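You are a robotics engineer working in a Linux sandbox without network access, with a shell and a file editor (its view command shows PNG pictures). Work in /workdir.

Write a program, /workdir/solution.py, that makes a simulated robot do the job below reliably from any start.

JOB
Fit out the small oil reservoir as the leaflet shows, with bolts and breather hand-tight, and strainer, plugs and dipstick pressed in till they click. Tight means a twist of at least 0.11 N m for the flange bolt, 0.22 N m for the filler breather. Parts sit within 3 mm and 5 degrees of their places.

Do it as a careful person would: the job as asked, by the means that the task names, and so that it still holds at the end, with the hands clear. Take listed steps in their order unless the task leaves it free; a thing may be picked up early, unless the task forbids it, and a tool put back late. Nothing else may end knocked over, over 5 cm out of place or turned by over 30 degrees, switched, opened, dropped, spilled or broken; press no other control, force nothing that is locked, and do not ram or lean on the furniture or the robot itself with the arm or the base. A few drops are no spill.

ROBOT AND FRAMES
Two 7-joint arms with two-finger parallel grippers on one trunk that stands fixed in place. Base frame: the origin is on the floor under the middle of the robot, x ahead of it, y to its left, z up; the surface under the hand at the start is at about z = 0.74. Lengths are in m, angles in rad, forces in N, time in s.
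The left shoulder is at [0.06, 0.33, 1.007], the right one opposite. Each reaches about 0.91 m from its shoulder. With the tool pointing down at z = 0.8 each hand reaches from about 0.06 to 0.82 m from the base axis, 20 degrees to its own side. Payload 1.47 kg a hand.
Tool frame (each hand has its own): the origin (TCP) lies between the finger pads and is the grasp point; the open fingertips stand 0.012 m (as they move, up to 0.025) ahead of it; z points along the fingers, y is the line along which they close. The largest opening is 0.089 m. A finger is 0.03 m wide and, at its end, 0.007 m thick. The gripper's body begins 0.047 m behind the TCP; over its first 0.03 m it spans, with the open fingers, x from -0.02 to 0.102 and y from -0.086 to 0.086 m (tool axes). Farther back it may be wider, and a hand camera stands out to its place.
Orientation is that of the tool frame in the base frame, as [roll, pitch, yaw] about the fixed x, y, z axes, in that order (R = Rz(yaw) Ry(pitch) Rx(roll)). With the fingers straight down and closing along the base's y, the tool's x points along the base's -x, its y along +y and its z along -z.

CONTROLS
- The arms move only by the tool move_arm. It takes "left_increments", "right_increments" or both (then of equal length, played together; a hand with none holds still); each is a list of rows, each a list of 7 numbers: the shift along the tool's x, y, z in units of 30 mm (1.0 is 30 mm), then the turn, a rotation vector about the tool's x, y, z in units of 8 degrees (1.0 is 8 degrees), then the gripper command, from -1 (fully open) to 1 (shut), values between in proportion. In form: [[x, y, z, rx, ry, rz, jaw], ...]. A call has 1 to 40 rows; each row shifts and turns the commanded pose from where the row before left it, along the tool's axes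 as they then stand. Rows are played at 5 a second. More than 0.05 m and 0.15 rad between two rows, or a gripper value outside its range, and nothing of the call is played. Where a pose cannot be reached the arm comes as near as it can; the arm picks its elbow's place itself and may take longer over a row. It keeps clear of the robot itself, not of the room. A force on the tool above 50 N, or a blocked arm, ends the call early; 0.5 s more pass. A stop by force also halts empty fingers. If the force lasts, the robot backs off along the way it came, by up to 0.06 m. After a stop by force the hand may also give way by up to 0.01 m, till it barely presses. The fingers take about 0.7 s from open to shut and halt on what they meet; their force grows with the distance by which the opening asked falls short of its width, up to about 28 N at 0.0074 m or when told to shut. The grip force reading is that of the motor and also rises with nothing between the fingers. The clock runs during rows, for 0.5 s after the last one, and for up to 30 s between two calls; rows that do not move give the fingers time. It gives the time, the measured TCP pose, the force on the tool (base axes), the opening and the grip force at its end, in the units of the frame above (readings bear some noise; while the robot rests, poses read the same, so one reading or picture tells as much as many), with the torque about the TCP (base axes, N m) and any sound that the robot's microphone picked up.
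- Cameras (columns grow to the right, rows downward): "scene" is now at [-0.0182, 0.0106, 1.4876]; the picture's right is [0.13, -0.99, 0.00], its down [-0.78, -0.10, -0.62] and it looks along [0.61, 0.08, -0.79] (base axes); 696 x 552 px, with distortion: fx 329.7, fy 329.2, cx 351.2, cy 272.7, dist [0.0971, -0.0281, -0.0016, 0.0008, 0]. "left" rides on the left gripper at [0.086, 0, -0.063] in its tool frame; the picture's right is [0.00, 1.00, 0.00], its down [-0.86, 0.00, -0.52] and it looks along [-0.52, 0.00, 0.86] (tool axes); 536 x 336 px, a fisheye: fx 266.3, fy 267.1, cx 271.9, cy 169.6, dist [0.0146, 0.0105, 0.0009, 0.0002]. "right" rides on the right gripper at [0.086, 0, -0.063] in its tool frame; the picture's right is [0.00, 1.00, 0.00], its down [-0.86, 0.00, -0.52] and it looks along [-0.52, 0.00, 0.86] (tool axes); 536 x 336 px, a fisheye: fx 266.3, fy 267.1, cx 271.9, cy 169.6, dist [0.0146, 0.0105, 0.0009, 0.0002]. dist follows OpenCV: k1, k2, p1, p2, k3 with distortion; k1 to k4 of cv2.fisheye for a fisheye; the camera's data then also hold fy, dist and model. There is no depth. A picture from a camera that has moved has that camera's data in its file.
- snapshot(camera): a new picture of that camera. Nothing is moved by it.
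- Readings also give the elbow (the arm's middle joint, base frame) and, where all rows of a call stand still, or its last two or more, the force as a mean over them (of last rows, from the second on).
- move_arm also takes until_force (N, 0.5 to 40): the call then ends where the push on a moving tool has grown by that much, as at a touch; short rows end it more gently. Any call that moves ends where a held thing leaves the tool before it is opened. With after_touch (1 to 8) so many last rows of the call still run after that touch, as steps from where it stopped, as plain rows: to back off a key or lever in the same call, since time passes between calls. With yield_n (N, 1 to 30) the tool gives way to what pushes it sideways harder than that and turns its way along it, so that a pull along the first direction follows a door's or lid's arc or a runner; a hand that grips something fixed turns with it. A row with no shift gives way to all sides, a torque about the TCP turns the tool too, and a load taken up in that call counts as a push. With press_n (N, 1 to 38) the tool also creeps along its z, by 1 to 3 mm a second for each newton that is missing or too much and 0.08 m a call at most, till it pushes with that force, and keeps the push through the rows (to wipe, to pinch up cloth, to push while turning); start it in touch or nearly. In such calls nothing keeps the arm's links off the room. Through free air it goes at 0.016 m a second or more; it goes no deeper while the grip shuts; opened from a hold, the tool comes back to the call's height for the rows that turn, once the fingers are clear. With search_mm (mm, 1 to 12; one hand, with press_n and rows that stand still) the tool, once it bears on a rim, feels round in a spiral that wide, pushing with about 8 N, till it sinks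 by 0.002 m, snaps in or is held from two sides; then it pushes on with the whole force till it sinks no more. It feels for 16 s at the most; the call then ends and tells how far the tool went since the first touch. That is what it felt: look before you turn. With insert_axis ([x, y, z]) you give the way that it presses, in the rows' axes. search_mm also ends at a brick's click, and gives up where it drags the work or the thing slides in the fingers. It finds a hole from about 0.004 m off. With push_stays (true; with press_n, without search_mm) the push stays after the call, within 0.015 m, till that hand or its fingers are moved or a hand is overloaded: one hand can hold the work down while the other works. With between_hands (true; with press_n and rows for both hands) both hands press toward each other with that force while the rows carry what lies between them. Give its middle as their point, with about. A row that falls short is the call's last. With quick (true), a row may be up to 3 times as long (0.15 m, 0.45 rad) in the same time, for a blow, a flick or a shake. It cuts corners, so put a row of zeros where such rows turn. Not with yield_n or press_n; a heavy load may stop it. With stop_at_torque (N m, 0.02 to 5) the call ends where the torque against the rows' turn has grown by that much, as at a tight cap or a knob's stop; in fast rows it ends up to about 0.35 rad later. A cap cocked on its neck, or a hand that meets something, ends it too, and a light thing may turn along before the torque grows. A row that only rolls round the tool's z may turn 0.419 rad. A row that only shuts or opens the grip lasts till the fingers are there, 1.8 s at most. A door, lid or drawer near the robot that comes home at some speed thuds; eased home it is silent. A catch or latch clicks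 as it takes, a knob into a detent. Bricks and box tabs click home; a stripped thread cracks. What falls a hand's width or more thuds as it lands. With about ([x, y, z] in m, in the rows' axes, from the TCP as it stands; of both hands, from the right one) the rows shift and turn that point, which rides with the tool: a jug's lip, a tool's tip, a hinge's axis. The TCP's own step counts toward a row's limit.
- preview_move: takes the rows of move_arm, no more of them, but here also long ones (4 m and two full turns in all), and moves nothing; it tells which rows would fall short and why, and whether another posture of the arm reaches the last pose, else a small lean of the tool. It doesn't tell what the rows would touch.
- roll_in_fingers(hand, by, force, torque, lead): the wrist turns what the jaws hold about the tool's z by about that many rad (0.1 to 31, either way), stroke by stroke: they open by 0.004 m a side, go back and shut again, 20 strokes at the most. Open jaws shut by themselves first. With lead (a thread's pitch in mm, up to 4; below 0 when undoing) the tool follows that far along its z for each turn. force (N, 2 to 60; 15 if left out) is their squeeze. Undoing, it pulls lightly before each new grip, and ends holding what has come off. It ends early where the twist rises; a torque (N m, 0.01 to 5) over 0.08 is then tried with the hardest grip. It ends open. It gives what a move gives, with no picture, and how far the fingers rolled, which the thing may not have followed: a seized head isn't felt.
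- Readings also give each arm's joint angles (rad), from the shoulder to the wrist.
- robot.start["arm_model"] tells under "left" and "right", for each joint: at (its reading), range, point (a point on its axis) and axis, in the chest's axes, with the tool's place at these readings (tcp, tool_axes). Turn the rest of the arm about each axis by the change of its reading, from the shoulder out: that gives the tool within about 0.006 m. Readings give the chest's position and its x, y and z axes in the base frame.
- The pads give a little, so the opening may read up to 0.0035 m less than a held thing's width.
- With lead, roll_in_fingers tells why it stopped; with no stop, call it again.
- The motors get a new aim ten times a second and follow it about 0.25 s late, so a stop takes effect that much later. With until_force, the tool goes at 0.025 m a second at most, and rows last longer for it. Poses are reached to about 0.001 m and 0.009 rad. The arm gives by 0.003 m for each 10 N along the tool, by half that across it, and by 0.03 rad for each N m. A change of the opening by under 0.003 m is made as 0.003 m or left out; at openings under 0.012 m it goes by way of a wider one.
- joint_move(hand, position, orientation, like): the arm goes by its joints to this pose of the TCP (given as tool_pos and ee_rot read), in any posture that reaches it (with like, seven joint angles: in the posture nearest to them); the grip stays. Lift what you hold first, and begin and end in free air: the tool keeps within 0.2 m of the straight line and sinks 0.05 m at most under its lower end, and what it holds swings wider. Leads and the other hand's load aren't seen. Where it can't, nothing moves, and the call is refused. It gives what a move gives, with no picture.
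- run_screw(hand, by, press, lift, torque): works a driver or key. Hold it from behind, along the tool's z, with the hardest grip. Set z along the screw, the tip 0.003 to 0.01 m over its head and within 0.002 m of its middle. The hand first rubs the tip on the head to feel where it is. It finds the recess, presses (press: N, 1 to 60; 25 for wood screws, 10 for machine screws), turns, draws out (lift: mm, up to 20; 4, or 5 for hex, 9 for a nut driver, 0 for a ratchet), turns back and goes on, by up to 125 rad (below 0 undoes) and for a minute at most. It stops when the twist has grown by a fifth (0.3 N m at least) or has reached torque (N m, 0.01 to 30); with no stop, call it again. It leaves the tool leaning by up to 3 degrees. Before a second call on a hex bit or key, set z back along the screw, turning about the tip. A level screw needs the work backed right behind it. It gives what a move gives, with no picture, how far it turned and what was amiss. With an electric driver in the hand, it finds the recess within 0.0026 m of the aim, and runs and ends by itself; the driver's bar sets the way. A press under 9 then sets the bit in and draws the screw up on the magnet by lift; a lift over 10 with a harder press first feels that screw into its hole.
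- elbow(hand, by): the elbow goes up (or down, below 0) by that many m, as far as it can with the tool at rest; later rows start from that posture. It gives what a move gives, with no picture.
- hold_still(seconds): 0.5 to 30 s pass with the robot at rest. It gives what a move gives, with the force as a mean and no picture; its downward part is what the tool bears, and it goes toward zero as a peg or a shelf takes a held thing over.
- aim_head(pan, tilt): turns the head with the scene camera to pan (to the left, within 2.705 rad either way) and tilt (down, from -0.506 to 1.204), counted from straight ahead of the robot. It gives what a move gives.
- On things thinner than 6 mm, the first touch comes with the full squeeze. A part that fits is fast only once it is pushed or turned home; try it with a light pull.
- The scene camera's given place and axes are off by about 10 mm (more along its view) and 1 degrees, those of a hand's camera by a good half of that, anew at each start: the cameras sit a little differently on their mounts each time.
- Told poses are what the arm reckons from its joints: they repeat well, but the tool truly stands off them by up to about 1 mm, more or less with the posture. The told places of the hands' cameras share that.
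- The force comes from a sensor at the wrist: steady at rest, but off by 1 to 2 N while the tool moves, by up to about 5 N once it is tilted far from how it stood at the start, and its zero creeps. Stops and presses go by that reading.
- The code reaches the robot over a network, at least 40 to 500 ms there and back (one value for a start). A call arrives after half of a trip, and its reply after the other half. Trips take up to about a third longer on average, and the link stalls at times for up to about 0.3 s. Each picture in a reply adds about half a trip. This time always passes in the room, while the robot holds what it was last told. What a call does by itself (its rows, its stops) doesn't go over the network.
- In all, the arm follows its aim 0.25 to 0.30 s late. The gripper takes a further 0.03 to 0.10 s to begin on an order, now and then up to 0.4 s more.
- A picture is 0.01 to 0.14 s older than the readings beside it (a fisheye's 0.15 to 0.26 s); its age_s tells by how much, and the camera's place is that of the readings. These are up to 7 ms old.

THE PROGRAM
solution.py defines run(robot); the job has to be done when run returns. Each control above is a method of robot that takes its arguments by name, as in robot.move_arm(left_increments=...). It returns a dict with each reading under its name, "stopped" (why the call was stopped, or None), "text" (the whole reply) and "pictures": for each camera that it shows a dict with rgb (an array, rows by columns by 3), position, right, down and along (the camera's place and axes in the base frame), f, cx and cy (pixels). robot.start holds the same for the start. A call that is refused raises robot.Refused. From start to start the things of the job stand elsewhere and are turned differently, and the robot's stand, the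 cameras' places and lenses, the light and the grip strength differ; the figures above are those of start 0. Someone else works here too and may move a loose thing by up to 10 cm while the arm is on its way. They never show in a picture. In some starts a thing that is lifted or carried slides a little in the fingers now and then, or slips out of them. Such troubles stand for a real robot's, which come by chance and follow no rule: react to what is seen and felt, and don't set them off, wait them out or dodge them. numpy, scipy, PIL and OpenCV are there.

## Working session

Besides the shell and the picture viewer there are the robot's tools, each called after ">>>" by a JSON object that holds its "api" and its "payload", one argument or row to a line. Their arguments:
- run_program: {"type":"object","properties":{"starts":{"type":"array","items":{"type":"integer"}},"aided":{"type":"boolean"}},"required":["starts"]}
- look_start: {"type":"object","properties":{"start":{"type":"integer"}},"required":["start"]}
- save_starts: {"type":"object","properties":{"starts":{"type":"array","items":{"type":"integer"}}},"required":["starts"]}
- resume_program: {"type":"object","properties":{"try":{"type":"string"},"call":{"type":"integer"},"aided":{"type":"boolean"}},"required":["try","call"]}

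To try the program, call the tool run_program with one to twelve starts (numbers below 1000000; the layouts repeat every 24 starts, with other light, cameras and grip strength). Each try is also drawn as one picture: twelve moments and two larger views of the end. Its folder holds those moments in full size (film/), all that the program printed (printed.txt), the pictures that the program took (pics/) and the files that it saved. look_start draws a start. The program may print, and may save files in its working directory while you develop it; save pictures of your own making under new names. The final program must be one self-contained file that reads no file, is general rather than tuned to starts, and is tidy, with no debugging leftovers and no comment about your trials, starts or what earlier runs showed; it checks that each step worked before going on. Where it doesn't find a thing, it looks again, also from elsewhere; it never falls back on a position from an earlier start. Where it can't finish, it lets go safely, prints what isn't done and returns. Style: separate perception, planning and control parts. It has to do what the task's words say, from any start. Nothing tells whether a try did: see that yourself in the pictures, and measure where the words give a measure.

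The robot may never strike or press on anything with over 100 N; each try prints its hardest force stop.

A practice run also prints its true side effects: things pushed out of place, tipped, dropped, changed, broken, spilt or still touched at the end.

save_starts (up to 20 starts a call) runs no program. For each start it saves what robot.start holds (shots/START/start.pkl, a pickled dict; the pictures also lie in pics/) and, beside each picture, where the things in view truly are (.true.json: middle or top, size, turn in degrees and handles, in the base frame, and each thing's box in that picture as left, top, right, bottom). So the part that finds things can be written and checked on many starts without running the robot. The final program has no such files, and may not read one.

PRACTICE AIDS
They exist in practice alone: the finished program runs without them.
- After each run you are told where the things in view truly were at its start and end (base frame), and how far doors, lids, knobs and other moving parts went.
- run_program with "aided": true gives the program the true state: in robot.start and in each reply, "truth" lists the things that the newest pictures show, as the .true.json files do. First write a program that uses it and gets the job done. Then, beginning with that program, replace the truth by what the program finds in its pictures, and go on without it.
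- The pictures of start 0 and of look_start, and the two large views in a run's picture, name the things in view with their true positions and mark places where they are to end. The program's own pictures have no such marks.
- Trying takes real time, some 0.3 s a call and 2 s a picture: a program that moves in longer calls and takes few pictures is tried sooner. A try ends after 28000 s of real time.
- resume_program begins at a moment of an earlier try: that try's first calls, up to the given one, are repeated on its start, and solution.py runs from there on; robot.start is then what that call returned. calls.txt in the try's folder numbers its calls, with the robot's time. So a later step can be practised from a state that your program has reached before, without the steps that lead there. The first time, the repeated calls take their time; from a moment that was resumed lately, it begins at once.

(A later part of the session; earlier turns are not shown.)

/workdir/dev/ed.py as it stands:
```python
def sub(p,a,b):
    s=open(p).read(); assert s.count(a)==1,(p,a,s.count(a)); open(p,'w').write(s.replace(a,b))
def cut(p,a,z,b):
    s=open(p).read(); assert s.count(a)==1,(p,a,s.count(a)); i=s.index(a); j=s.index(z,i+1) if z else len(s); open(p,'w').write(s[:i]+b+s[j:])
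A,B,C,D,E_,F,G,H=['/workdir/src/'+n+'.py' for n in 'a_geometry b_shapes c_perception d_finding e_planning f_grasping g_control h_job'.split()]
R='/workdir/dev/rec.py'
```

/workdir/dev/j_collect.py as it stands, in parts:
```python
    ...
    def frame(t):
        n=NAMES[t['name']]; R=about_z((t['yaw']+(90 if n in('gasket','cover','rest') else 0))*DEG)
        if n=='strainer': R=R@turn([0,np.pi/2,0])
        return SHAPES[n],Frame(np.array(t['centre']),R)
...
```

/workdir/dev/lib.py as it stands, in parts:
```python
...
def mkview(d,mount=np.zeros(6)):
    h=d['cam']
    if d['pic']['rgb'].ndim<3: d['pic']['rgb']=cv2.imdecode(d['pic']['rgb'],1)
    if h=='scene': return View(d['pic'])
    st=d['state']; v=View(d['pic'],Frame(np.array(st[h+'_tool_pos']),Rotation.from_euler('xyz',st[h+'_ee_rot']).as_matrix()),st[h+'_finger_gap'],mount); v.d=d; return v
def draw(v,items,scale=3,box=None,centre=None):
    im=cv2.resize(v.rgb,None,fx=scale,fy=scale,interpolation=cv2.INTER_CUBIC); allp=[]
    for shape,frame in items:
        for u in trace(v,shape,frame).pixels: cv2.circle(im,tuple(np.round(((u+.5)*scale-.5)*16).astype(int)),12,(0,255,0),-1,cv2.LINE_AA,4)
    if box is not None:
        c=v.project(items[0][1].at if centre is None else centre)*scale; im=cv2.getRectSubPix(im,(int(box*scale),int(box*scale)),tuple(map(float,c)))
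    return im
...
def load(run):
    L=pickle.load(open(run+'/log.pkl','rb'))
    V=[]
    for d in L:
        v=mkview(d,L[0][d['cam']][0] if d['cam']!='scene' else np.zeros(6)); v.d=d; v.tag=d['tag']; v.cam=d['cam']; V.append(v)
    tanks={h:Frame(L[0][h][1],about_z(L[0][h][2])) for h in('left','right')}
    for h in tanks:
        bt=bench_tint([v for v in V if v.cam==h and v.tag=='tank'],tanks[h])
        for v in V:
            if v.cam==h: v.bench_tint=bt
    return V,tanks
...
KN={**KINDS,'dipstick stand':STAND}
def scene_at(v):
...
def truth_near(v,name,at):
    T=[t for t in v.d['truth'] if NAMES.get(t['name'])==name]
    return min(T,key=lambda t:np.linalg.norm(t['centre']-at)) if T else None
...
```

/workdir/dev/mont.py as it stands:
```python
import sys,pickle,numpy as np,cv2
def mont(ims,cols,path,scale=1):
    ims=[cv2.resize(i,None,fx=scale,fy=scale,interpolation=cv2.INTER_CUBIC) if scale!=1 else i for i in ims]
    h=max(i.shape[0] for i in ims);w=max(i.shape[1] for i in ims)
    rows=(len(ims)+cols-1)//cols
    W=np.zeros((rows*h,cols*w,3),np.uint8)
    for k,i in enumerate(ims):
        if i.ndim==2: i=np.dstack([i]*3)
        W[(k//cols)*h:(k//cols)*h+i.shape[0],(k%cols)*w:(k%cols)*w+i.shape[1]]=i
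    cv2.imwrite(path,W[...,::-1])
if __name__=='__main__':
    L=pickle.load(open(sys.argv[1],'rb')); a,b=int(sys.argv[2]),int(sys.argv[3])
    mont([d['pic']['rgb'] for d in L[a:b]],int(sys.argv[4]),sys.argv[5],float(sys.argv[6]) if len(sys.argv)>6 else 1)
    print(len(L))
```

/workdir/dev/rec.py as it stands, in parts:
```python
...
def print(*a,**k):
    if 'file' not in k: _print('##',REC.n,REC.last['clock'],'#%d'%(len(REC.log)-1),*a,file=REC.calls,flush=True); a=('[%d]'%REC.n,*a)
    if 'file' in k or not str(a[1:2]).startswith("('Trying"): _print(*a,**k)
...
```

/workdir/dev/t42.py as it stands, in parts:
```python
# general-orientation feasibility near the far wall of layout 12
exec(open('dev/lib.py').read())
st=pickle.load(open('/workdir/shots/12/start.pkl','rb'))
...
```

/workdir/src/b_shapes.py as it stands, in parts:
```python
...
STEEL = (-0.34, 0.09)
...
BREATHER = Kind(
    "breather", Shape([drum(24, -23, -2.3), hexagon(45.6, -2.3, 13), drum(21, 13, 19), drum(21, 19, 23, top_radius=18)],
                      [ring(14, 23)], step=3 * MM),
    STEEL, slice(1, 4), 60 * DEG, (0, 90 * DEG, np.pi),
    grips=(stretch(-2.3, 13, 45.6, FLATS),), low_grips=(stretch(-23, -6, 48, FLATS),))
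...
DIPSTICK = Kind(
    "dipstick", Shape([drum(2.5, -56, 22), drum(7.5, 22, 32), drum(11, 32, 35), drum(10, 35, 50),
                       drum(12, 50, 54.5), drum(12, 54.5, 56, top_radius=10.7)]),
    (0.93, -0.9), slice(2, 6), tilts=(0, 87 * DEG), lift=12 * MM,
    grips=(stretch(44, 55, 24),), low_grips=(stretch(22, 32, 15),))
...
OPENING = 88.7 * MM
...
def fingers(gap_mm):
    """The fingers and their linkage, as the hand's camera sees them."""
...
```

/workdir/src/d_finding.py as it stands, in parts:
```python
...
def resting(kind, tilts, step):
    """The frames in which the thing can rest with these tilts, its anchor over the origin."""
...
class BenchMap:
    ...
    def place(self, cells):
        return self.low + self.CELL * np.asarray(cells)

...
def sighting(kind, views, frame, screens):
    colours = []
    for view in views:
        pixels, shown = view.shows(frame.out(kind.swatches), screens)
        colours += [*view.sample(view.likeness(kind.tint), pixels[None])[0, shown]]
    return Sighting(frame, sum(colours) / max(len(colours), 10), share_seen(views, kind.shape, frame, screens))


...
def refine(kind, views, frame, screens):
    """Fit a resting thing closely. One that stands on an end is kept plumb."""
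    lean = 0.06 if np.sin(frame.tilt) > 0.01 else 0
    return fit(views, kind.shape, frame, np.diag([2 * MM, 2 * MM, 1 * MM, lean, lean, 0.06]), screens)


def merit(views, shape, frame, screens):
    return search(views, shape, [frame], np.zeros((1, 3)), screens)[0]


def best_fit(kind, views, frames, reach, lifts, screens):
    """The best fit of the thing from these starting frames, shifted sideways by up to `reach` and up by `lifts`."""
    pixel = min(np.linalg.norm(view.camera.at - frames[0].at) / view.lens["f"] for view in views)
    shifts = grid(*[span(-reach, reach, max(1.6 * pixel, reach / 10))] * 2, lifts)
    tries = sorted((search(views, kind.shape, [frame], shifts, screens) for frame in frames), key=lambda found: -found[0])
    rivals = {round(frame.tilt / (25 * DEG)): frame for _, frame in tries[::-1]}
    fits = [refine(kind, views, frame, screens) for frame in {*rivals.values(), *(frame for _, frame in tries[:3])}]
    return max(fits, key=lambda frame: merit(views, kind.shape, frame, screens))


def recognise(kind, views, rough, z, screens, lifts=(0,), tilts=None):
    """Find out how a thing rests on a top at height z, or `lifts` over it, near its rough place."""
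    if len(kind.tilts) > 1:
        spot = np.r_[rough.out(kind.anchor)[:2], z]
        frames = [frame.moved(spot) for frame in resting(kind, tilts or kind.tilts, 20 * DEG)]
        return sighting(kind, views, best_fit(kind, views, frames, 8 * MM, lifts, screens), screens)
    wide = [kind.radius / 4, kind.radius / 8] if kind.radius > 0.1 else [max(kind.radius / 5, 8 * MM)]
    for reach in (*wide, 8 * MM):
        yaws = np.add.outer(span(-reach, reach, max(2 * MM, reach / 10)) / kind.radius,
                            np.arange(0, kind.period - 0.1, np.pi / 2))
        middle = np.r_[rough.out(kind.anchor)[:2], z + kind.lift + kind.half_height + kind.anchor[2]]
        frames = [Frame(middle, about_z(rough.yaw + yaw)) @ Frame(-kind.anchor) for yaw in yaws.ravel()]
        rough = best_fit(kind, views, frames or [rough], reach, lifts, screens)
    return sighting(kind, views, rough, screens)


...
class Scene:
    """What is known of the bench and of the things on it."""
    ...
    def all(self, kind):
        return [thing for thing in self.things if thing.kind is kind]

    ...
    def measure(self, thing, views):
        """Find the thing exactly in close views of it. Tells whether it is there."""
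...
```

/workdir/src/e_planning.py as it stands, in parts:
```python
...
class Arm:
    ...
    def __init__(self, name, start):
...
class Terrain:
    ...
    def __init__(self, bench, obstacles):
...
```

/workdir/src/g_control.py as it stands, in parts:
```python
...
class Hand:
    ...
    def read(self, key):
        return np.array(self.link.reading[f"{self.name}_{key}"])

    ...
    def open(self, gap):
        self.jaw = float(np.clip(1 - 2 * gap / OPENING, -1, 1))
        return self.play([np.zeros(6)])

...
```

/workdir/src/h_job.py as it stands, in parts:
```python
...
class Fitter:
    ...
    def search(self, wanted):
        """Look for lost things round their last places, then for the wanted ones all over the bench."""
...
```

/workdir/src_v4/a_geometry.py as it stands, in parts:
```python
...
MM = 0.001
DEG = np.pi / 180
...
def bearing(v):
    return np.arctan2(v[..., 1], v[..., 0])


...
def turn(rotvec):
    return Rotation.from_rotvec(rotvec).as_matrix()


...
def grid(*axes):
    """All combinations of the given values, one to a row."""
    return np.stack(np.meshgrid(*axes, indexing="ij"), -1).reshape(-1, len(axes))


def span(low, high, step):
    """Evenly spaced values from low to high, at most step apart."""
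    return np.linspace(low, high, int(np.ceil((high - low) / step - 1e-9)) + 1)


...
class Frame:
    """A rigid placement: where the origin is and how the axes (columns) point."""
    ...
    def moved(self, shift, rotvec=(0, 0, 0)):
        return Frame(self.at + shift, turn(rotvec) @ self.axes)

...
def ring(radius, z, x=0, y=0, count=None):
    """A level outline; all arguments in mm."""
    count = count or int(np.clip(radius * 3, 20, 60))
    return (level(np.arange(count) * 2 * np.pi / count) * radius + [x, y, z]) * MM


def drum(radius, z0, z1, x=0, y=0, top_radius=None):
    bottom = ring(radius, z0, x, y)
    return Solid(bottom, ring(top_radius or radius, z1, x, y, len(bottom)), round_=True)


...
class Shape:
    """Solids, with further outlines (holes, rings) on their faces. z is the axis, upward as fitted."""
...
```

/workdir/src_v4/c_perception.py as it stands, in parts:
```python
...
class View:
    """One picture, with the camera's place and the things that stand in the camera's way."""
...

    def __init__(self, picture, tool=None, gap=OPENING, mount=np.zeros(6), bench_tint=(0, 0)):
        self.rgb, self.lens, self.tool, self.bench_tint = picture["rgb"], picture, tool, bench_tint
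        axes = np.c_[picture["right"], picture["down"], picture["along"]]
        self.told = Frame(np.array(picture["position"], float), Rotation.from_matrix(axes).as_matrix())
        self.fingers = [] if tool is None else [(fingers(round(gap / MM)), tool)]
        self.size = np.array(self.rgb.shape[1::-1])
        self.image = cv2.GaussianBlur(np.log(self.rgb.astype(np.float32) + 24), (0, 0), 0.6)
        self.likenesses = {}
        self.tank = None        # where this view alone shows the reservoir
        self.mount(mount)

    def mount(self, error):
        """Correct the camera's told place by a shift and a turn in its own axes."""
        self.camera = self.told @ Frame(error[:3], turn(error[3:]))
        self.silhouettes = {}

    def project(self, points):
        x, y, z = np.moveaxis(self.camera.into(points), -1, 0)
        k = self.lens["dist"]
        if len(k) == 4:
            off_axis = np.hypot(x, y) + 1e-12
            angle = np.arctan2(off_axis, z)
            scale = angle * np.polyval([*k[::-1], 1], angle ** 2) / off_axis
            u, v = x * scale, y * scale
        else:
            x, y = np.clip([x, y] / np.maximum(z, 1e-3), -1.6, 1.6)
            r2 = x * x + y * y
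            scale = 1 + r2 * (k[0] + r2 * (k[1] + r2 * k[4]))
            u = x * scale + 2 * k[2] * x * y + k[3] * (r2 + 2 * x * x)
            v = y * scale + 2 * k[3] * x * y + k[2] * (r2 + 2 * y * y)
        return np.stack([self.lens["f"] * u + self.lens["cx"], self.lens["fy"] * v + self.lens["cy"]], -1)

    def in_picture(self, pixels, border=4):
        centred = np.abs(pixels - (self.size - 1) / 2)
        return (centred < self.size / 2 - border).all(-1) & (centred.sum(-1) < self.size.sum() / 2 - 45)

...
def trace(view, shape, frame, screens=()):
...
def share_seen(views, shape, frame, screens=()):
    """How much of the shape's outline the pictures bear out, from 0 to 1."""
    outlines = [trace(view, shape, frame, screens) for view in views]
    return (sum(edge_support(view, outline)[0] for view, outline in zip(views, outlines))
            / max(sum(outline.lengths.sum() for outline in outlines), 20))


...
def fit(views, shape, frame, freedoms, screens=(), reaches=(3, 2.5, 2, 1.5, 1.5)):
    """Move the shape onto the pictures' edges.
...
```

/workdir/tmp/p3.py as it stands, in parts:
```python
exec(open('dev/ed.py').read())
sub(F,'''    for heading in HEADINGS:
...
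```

View /workdir/tmp/a.png

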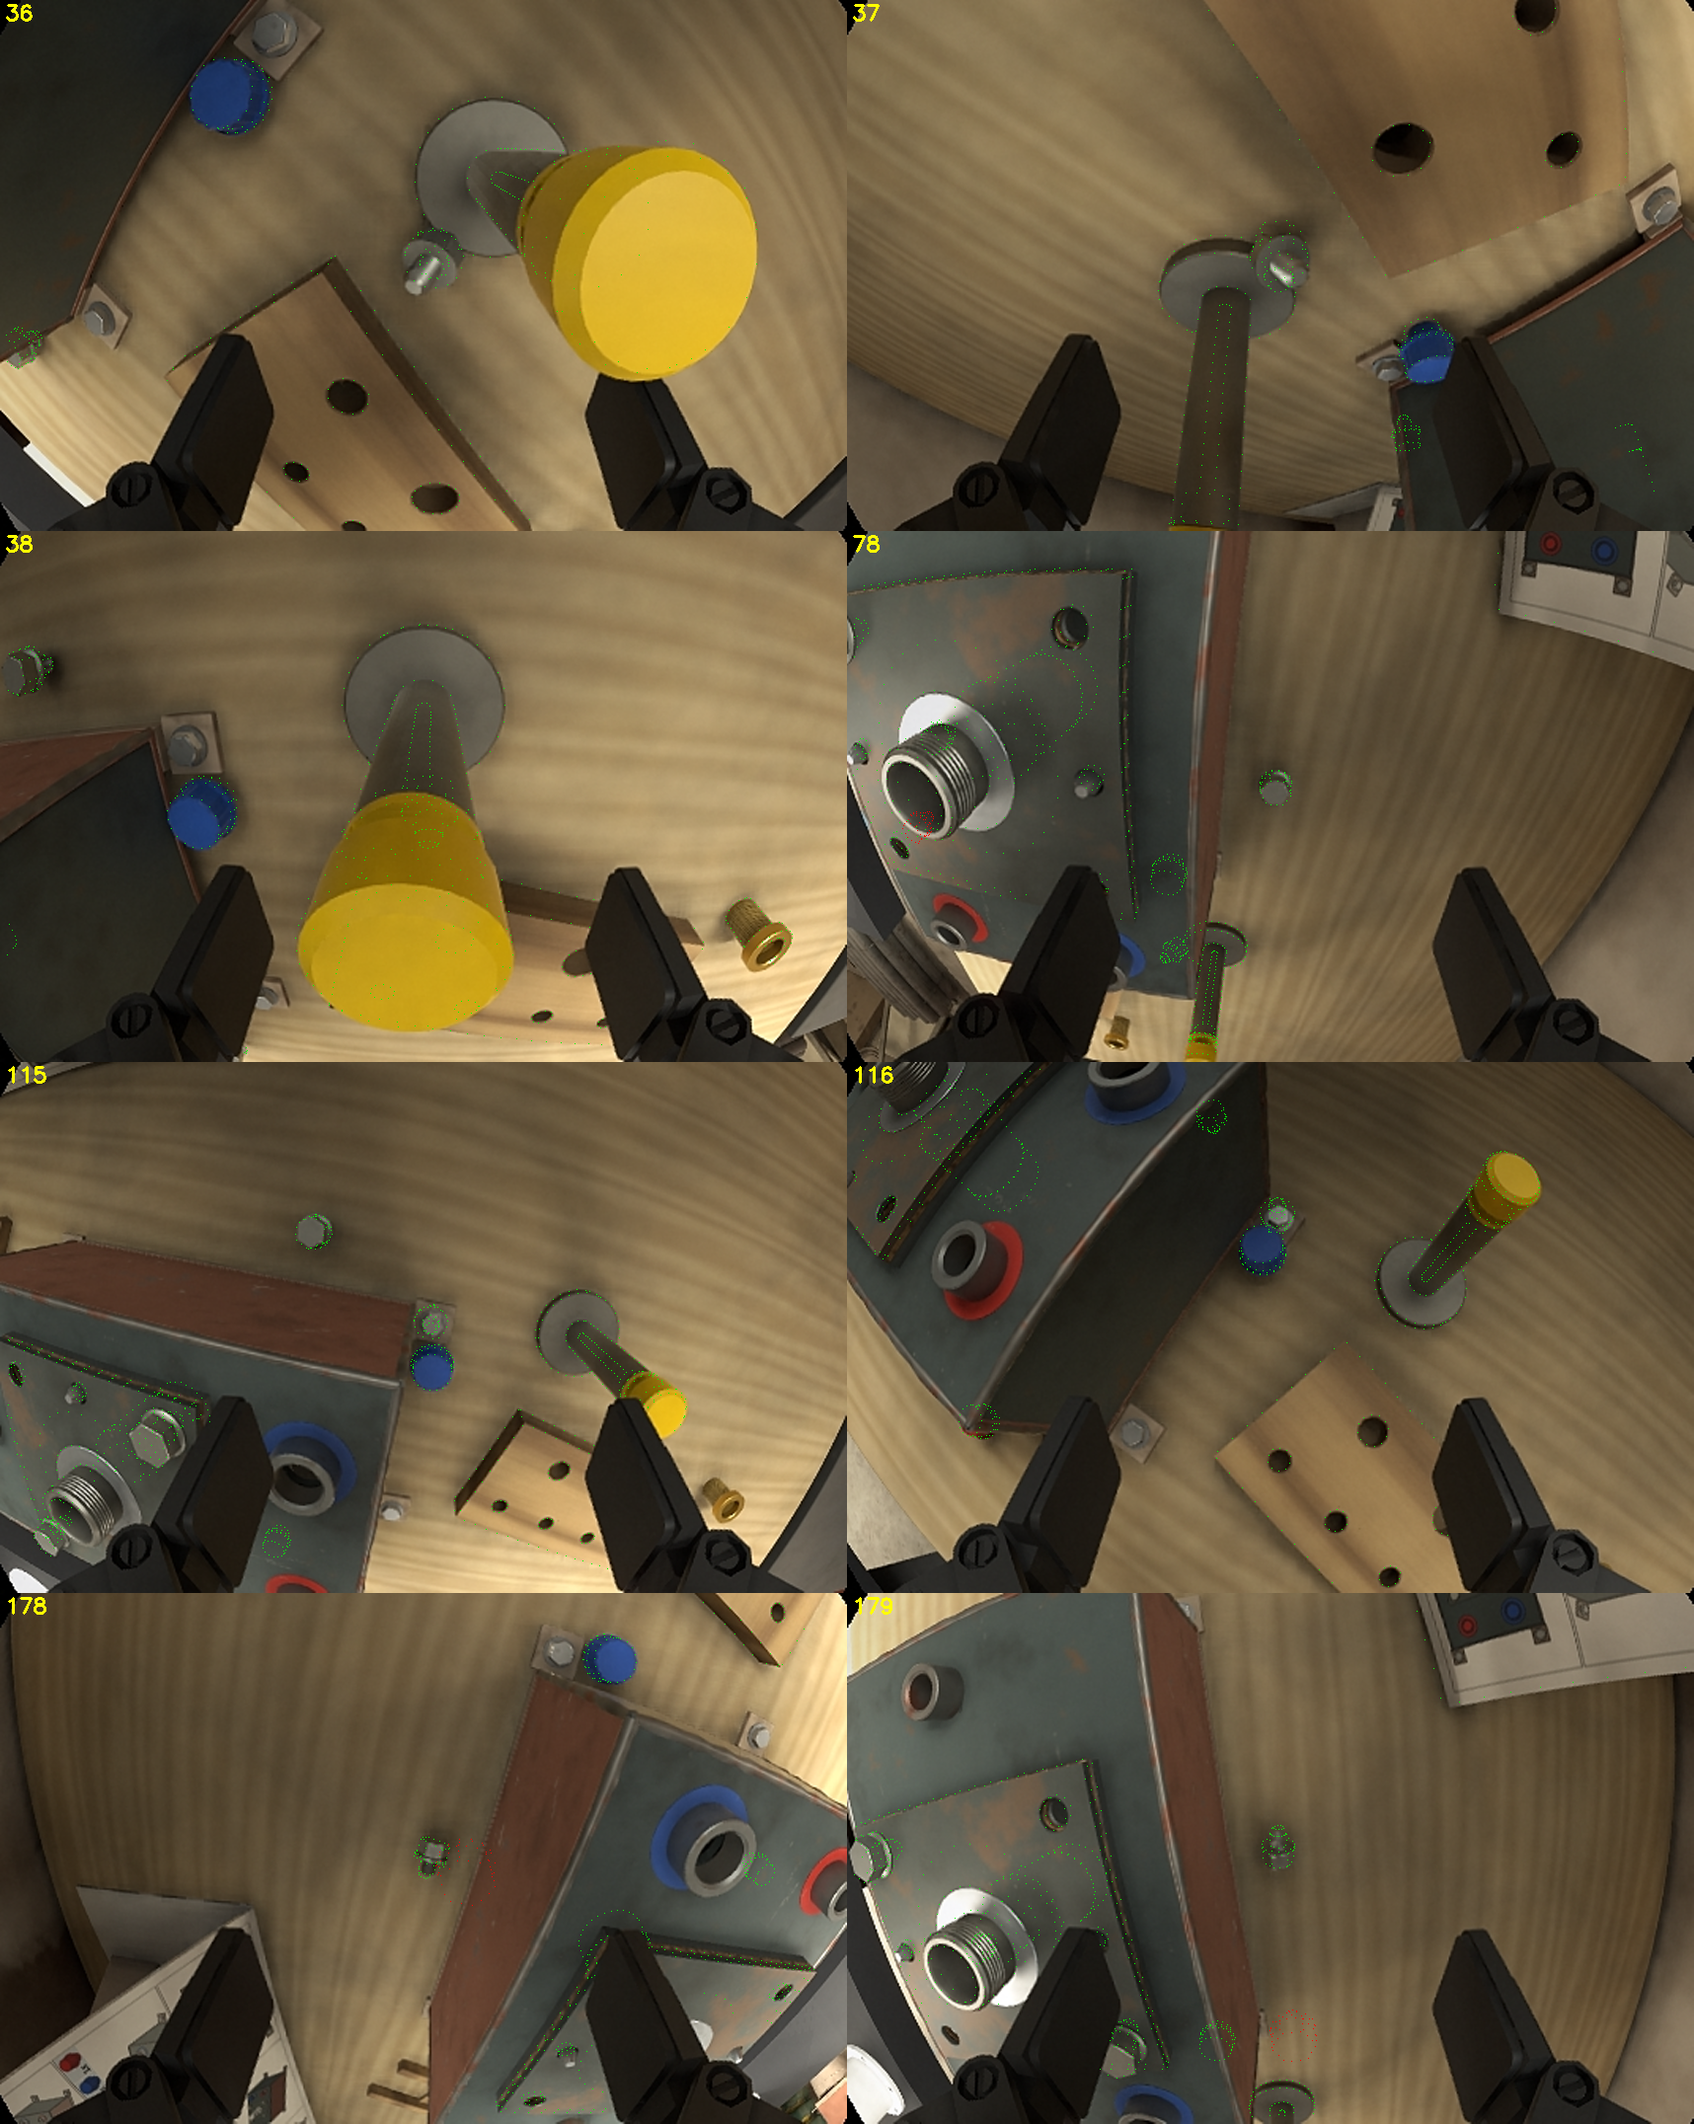

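```bash
cd /workdir && cat > dev/mk43.py <<'EOF'
# collect the close inspections of the logged runs -> tmp/close.pkl
import glob,pickle,re,numpy as np
out=[]
for r in sorted(glob.glob('runs/02[1-9]_start*')+glob.glob('runs/0[3-9]?_start*')):
    try: L=pickle.load(open(r+'/log.pkl','rb'))
    except Exception: continue
    for l in open(r+'/trace.txt'):
        m=re.match(r'## \d+ [\d.]+ #(\d+) measured ([a-z ]+) ([\d.]+) ([\d.]+)',l)
        if m and L[int(m[1])].get('truth'):
            i=int(m[1]); ds=[d for d in L[i-1:i+1] if d['cam']==L[i]['cam'] and d['things']and str(d['things'])==str(L[i]['things'])]
            out.append(dict(run=r[5:],i=i,kind=m[2],old=(float(m[3]),float(m[4])),ds=ds))
pickle.dump(out,open('tmp/close.pkl','wb')); print(len(out))
EOF
python3 dev/mk43.py; cat > dev/t43.py <<'EOF'
# benchmark of Scene.measure: t43.py PART NPARTS [kinds|hard]
exec(open('dev/lib.py').read())
cv2.setNumThreads(1)
C=pickle.load(open('tmp/close.pkl','rb')); part,n=int(sys.argv[1]),int(sys.argv[2]); sel=sys.argv[3:]
rng=np.random.default_rng(1); last=[]
def note(*a,**k): last[:]=a
for j,c in enumerate(C):
    jit=rng.normal(size=2)*.003
    if j%n!=part: continue
    kind=KN[c['kind']]
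    if not kind.low_grips: continue
    V=[]
    for d in c['ds']:
        v=mkview({**d,'pic':dict(d['pic'])},d['mount']); v.bench_tint=d['bench_tint']; V.append(v)
    sc=scene_at(V[-1]); T=[t for t in sc.all(kind) if t.known and not t.seat]
    if not T: continue
    th=min(T,key=lambda t:sum(np.linalg.norm(v.project(t.frame.out(kind.anchor))-[270,168]) for v in V))
    name=c['kind']; tr=[t for v in V for t in [truth_near(v,name,th.frame.at)] if t]
    t=min(tr,key=lambda t:np.linalg.norm(t['centre']-th.frame.at)) if tr else None
    d0=np.linalg.norm((t['centre']-th.frame.at)[:2]) if t else 9
    if 'hard' in sel and d0<.03 and t['tilt']<3 and j%8: continue
    if sel and 'hard' not in sel and name not in sel: continue
    th.frame=th.frame.moved(np.r_[jit,0]); t0=time.time(); ok=sc.measure(th,V); e=np.linalg.norm(th.frame.at-t['centre'])*1e3 if t else 999
    print(c['run'],c['i'],name.replace(' ','_'),len(V),'d0 %.0f'%(d0*1e3),'tilt %d %d'%(t['tilt'] if t else -1,th.frame.tilt/DEG),'err %.1f'%e,'score %.2f %.2f %.2f'%((last[2]+2*last[3])/3,last[2],last[3]),int(ok),'%.1fs'%(time.time()-t0),'az %d'%(bearing(th.frame.axis)/DEG),flush=True)
EOF
cat > dev/sum43.py <<'EOF'
import sys,numpy as np
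R=[l.split() for f in sys.argv[1:] for l in open(f)]
bad=[];n=0;ab=[]
for r in sorted(R):
    d0,tt,tf,e,s=float(r[5]),int(r[7]),int(r[8]),float(r[10]),float(r[12])
    if d0>25: ab.append(s); 
    if d0>25 and e>4:
        if s>.33: print('ABSENT',*r)
        continue
    n+=1
    if e>3 or abs(tt-tf)>8 or s<.45: print('BAD' if e>3 or abs(tt-tf)>8 else 'LOW',*r)
print(n,'present',len(ab),'absent; mean time',np.mean([float(r[16][:-1]) for r in R]))
EOF
export OMP_NUM_THREADS=1; time (python3 dev/t43.py 0 2 hard > tmp/o0.txt & python3 dev/t43.py 1 2 hard > tmp/o1.txt; wait); python3 dev/sum43.py tmp/o0.txt tmp/o1.txt
```

```text
325
BAD 025_start138 71 bolt 2 d0 6 tilt 61 58 err 4.7 score 0.37 0.59 0.26 0 4.8s az 159
LOW 025_start142 147 bolt 2 d0 1 tilt 0 0 err 1.1 score 0.23 0.16 0.27 0 3.8s az 0
LOW 025_start142 71 bolt 2 d0 1 tilt 0 0 err 1.3 score 0.21 0.13 0.26 0 3.8s az 0
ABSENT 026_start145 116 bolt 2 d0 91 tilt 0 62 err 92.2 score 0.50 0.82 0.34 1 3.8s az -99
LOW 026_start145 179 bolt 2 d0 2 tilt 102 101 err 0.5 score 0.44 0.65 0.34 0 2.9s az -97
LOW 026_start145 211 bolt 2 d0 1 tilt 102 100 err 1.0 score 0.42 0.66 0.31 0 2.6s az -81
LOW 026_start145 240 bolt 2 d0 14 tilt 102 102 err 0.7 score 0.30 0.23 0.33 0 5.6s az 20
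LOW 026_start147 121 breather 2 d0 2 tilt 94 91 err 1.9 score 0.43 0.65 0.33 0 6.8s az 119
LOW 026_start147 125 breather 2 d0 0 tilt 94 93 err 0.8 score 0.44 0.74 0.29 0 8.1s az 162
BAD 026_start147 138 breather 2 d0 13 tilt 94 138 err 12.2 score 0.42 0.82 0.22 0 8.8s az 34
BAD 026_start147 167 breather 2 d0 6 tilt 94 86 err 4.4 score 0.36 0.53 0.27 0 7.9s az -18
BAD 026_start147 207 breather 2 d0 7 tilt 94 90 err 7.1 score 0.40 0.89 0.16 0 9.9s az 81
BAD 026_start147 228 breather 2 d0 10 tilt 94 141 err 5.2 score 0.40 0.81 0.20 0 8.0s az 41
BAD 026_start147 241 breather 2 d0 8 tilt 94 91 err 4.7 score 0.38 0.64 0.25 0 9.8s az -21
BAD 026_start147 89 breather 2 d0 6 tilt 94 91 err 6.0 score 0.41 0.66 0.29 0 8.7s az -61
BAD 026_start153 25 strainer 2 d0 17 tilt 90 88 err 4.8 score 0.51 0.88 0.33 1 9.5s az -3
BAD 026_start155 100 dipstick 2 d0 1 tilt 84 83 err 3.5 score 0.64 0.95 0.48 1 3.1s az -178
BAD 026_start155 144 dipstick 2 d0 16 tilt 84 79 err 15.0 score 0.49 0.79 0.33 1 2.7s az 179
88 present 4 absent; mean time 5.118478260869565
real	4m1.414s
user	7m49.090s
sys	0m2.059s
```

```bash
cd /workdir && cat > dev/t44.py <<'EOF'
exec(open('dev/lib.py').read())
L=pickle.load(open('runs/026_start147/log.pkl','rb'))
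def V(i):
    d=L[i]; v=mkview(d,d['mount']); v.bench_tint=d['bench_tint']; return v
vs=[V(i) for i in(124,125,137,138)]; f=scene_at(vs[0]).all(BREATHER)[0].frame
f=refine(BREATHER,vs,refine(BREATHER,vs,f,[]),[]); print(f.at,f.tilt/DEG,share_seen(vs,BREATHER.shape,f),truth_near(vs[0],'breather',f.at))
ims=[draw(v,[(BREATHER.shape,f)],4,130) for v in vs]
L=pickle.load(open('runs/026_start155/log.pkl','rb'))
vs=[V(i) for i in(99,100,104,105)]; f=scene_at(vs[0]).all(DIPSTICK)[0].frame
f=refine(DIPSTICK,vs,refine(DIPSTICK,vs,f,[]),[]); print(f.at,f.tilt/DEG,share_seen(vs,DIPSTICK.shape,f),truth_near(vs[0],'dipstick',f.at))
ims+=[cv2.resize(draw(v,[(DIPSTICK.shape,f)],4,170),(520,520)) for v in vs[:2]]
cv2.imwrite('tmp/a.png',np.vstack([np.hstack(ims[:3]),np.hstack(ims[3:])])[...,::-1])
EOF
OMP_NUM_THREADS=1 python3 dev/t44.py; cat tmp/o?.txt | awk '$8>3 && $11<3{print $3,$8,$13,$15}' | sort | awk '{printf "%s; ",$0}'
```

```text
[ 0.4704 -0.5304  0.7636] 93.2684210470053 0.3369299403541556 {'name': 'filler breather', 'centre': [0.471, -0.531, 0.764], 'size': [0.053, 0.048, 0.046], 'yaw': 67.0, 'tilt': 94, 'foot_top_z': [0.727, 0.8]}
[ 0.7217 -0.1871  0.7491] 87.77845166581618 0.48887853432627876 {'name': 'dipstick', 'centre': [0.721, -0.187, 0.748], 'size': [0.024, 0.024, 0.112], 'yaw': -62.0, 'tilt': 84, 'foot_top_z': [0.728, 0.767]}
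blue_plug 180 0.73 0.61; bolt 102 0.30 0.33; bolt 102 0.42 0.31; bolt 102 0.44 0.34; bolt 102 0.46 0.36; bolt 102 0.51 0.38; bolt 102 0.57 0.53; bolt 146 0.58 0.41; bolt 146 0.58 0.41; bolt 180 0.60 0.43; bolt 180 0.60 0.44; bolt 180 0.62 0.47; bolt 180 0.64 0.49; bolt 61 0.45 0.37; breather 94 0.43 0.33; breather 94 0.44 0.29; dipstick 84 0.62 0.46; dipstick 84 0.63 0.47; dipstick 84 0.63 0.47; dipstick 84 0.64 0.49; dipstick 84 0.66 0.50; dipstick 84 0.66 0.51; dipstick 84 0.67 0.52; red_plug 180 0.66 0.53; strainer 90 0.49 0.34; strainer 90 0.50 0.31; strainer 90 0.50 0.32; strainer 90 0.54 0.39; strainer 90 0.56 0.40; strainer 90 0.56 0.41; strainer 90 0.56 0.44; strainer 90 0.57 0.43; strainer 90 0.58 0.42; strainer 90 0.58 0.44; strainer 90 0.58 0.45; strainer 90 0.58 0.45; strainer 90 0.58 0.47; strainer 90 0.59 0.44; strainer 90 0.59 0.46; strainer 90 0.59 0.46; strainer 90 0.59 0.47; strainer 90 0.60 0.47; strainer 90 0.60 0.49; strainer 90 0.60 0.52; strainer 90 0.61 0.49; strainer 90 0.62 0.46; strainer 90 0.62 0.48; strainer 90 0.62 0.48; strainer 90 0.62 0.49; strainer 90 0.62 0.51; strainer 90 0.65 0.53; 
```

View /workdir/tmp/a.png

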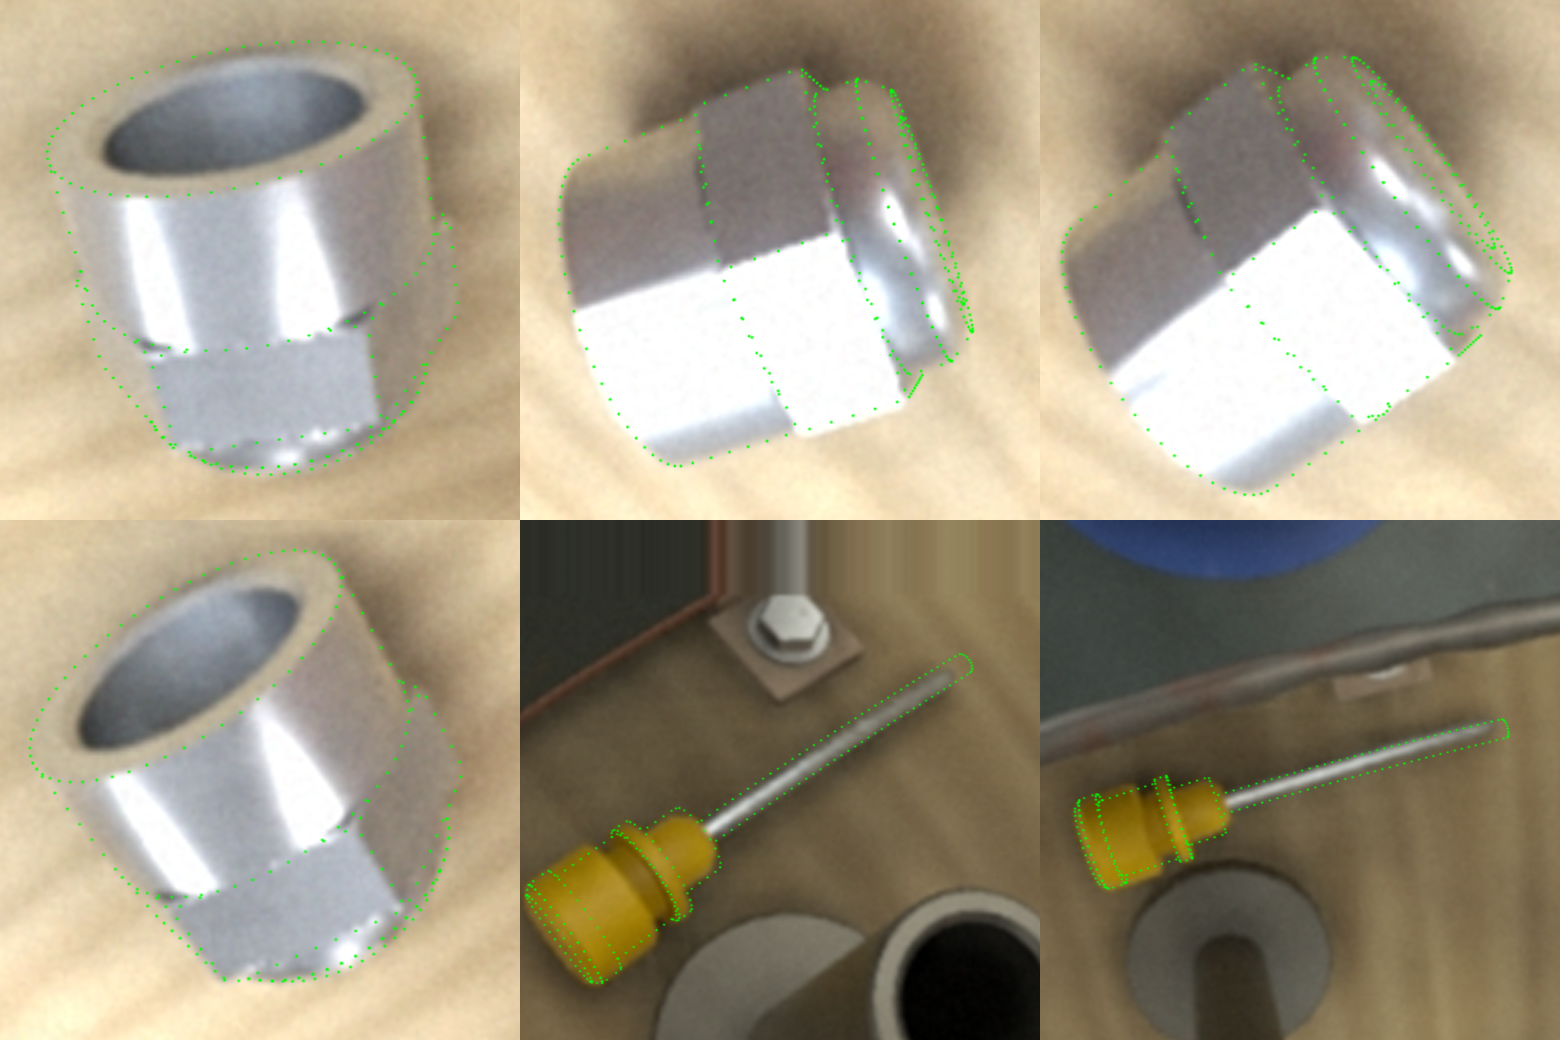

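```bash
cd /workdir && cat > dev/t45.py <<'EOF'
exec(open('dev/lib.py').read())
def V(L,i):
    d=L[i]; v=mkview(d,d['mount']); v.bench_tint=d['bench_tint']; return v
L=pickle.load(open('runs/026_start147/log.pkl','rb'))
vs=[V(L,i) for i in(124,125,137,138)]; f=scene_at(vs[0]).all(BREATHER)[0].frame
f=refine(BREATHER,vs,refine(BREATHER,vs,f,[]),[])
for r in span(15.5,19,.5):
    s=Shape(BREATHER.shape.solids,[ring(r,-23)],drawn=[]); print('bore',r,round(share_seen(vs,s,f),2),end='; ')
L=pickle.load(open('runs/026_start155/log.pkl','rb'))
vs=[V(L,i) for i in(99,100,104,105,109,110)]; f=scene_at(vs[0]).all(DIPSTICK)[0].frame
p=dict(rod=2.,plug=7.5,z1=22.,z2=32.,col=11.,z3=35.,waist=8.5,z4=41.5)
def mk(p): return Shape([drum(p['rod'],-56,p['z1']),drum(p['plug'],p['z1'],p['z2']),drum(p['col'],p['z2'],p['z3']),drum(p['waist'],p['z3'],p['z4']),drum(12,p['z4'],54.5),drum(12,54.5,56,top_radius=10.7)])
f=Frame(np.array([.721,-.187,.748]),f.axes)
for it in range(3):
    f=fit(vs,mk(p),f,np.diag([.002,.002,.002,.06,.06,.06]),reaches=(5,4,3,2,2,1.5))
    for k in p:
        c=[p[k]+d for d in(0,-1,-.5,.5,1)]; p[k]=max(c,key=lambda x:merit(vs,mk({**p,k:x}),f,[]))
    print(p,f.at,f.tilt/DEG,share_seen(vs,mk(p),f))
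EOF
OMP_NUM_THREADS=1 python3 dev/t45.py
```

```text
bore 15.5 0.27; bore 16.0 0.28; bore 16.5 0.31; bore 17.0 0.38; bore 17.5 0.45; bore 18.0 0.51; bore 18.5 0.54; bore 19.0 0.54; {'rod': 1.5, 'plug': 6.5, 'z1': 21.5, 'z2': 32.0, 'col': 10.5, 'z3': 35.0, 'waist': 9.5, 'z4': 41.0} [ 0.7211 -0.1871  0.748 ] 84.49177571885556 0.6070189248976923
{'rod': 1.5, 'plug': 6.0, 'z1': 21.5, 'z2': 32.0, 'col': 11.0, 'z3': 35.0, 'waist': 10.5, 'z4': 41.0} [ 0.721  -0.1871  0.7484] 84.68366078413698 0.6087139533668487
{'rod': 1.5, 'plug': 6.5, 'z1': 21.5, 'z2': 32.0, 'col': 10.5, 'z3': 35.0, 'waist': 10.5, 'z4': 40.5} [ 0.721  -0.1871  0.7483] 84.90546676075277 0.6073810516263519
```

```bash
cd /workdir && python3 - <<'EOF'
exec(open('dev/ed.py').read())
sub(B,'''[drum(2.5, -56, 22), drum(7.5, 22, 32), drum(11, 32, 35), drum(10, 35, 50),
                       drum(12, 50, 54.5),''','''[drum(1.7, -56, 22), drum(7, 22, 32), drum(11, 32, 35), drum(8.5, 35, 41),
                       drum(12, 41, 54.5),''')
sub(B,'tilts=(0, 87 * DEG)','tilts=(0, 84.5 * DEG)')
sub(B,'[ring(14, 23)], step=3 * MM),\n    STEEL, slice(1, 4), 60 * DEG, (0, 90 * DEG, np.pi),','[ring(14, 23), ring(18.5, -23)], step=3 * MM),\n    STEEL, slice(1, 4), 60 * DEG, (0, 93 * DEG, np.pi),')
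cut(C,'    def __init__(self, picture, tool=None','    def project(','''    def __init__(self, picture, tool=None, gap=OPENING, mount=np.zeros(6), bench_tint=(0, 0)):
        self.rgb, self.lens, self.tool, self.bench_tint = picture["rgb"], picture, tool, bench_tint
        axes = np.c_[picture["right"], picture["down"], picture["along"]]
        self.told = Frame(np.array(picture["position"], float), Rotation.from_matrix(axes).as_matrix())
        self.fingers = [] if tool is None else [(fingers(round(gap / MM)), tool)]
        self.size = np.array(self.rgb.shape[1::-1])
        self.image = cv2.GaussianBlur(np.log(self.rgb.astype(np.float32) + 24), (0, 0), 0.6)
        self.likenesses = {}
        self.tank = None        # where this view alone shows the reservoir
        self.mount(mount)

    def mount(self, error):
        """Correct the camera's told place by a shift and a turn in its own axes."""
        self.camera = self.told @ Frame(error[:3], turn(error[3:]))
        self.silhouettes = {}

    def shrunk(self, scale):
        """The same view with fewer pixels: fine texture is gone, and edges are met from further off."""
        lens = self.lens
        view = View({**lens, "rgb": cv2.resize(self.rgb, None, fx=scale, fy=scale, interpolation=cv2.INTER_AREA),
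                     **{key: lens[key] * scale for key in ("f", "fy")},
                     **{key: (lens[key] + 0.5) * scale - 0.5 for key in ("cx", "cy")}})
        view.camera, view.fingers = self.camera, self.fingers
        return view

    def pixel_at(self, point):
        """The size of a pixel at this point."""
        return np.linalg.norm(self.camera.at - point) / self.lens["f"]

''')
sub(C,'return (centred < self.size / 2 - border).all(-1) & (centred.sum(-1) < self.size.sum() / 2 - 45)','return (centred < self.size / 2 - 4).all(-1) & (centred.sum(-1) < 0.448 * self.size.sum())')
sub(C,'def in_picture(self, pixels, border=4):','def in_picture(self, pixels):')
cut(D,'def best_fit(','    wide = ','''def rough_fits(kind, views, frames, reach, lifts, screens):
    """The thing's best placements from these starting frames, shifted sideways by up to `reach` and up by `lifts`:
    the very best, and the best of each other way in which its axis may point."""
    pixel = min(view.pixel_at(frames[0].at) for view in views)
    shifts = grid(*[span(-reach, reach, max(1.6 * pixel, reach / 10))] * 2, lifts)
    tries = sorted((search(views, kind.shape, [frame], shifts, screens) for frame in frames), key=lambda found: -found[0])
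    rivals = []
    for _, frame in tries:
        if all(frame.axis @ rival.axis < np.cos(35 * DEG) for rival in rivals):
            rivals.append(frame)
    return {*rivals[:6], *(frame for _, frame in tries[:3])}


def best_fit(kind, views, frames, screens):
    return max((refine(kind, views, frame, screens) for frame in frames),
               key=lambda frame: merit(views, kind.shape, frame, screens))


def recognise(kind, views, rough, z, screens, lifts=(0,), tilts=None):
    """Find out how a thing rests on a top at height z, or `lifts` over it, near its rough place."""
    if len(kind.tilts) > 1:
        spot = np.r_[rough.out(kind.anchor)[:2], z]
        frames = [frame.moved(spot) for frame in resting(kind, tilts or kind.tilts, 20 * DEG)]
        coarse = [view.shrunk(np.clip(SIZE * view.pixel_at(spot) / kind.shape.radius, 0.33, 1)) for view in views]
        frames = rough_fits(kind, coarse, frames, max(8 * MM, 0.45 * kind.shape.radius), lifts, screens)
        frames = [refine(kind, coarse, frame, screens) for frame in frames]
        return sighting(kind, views, best_fit(kind, views, frames, screens), screens)
''')
sub(D,'rough = best_fit(kind, views, frames or [rough], reach, lifts, screens)','rough = best_fit(kind, views, rough_fits(kind, views, frames or [rough], reach, lifts, screens), screens)')
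sub(D,'def rough_fits(','SIZE = 22\ndef rough_fits(')
EOF
export OMP_NUM_THREADS=1; time (python3 dev/t43.py 0 2 hard > tmp/o0.txt & python3 dev/t43.py 1 2 hard > tmp/o1.txt; wait); python3 dev/sum43.py tmp/o0.txt tmp/o1.txt
```

```text
BAD 025_start138 71 bolt 2 d0 6 tilt 61 58 err 5.2 score 0.36 0.56 0.26 0 5.1s az 160
LOW 025_start142 147 bolt 2 d0 1 tilt 0 0 err 1.6 score 0.24 0.17 0.27 0 5.0s az 0
LOW 025_start142 71 bolt 2 d0 1 tilt 0 0 err 1.5 score 0.22 0.13 0.26 0 5.0s az 0
ABSENT 026_start145 116 bolt 2 d0 91 tilt 0 62 err 92.1 score 0.50 0.82 0.34 1 5.1s az -100
LOW 026_start145 179 bolt 2 d0 2 tilt 102 102 err 0.5 score 0.44 0.65 0.33 0 3.7s az -94
LOW 026_start145 211 bolt 2 d0 1 tilt 102 100 err 1.3 score 0.43 0.65 0.32 0 3.0s az -82
BAD 026_start145 240 bolt 2 d0 14 tilt 102 82 err 14.1 score 0.23 0.12 0.29 0 5.9s az -159
BAD 026_start147 89 breather 2 d0 6 tilt 94 75 err 8.6 score 0.47 0.94 0.24 1 8.0s az 25
BAD 026_start155 217 dipstick 2 d0 1 tilt 84 82 err 3.4 score 0.67 0.94 0.54 1 3.7s az -177
89 present 4 absent; mean time 5.054347826086956
real	3m59.152s
user	7m35.736s
sys	0m9.482s
```

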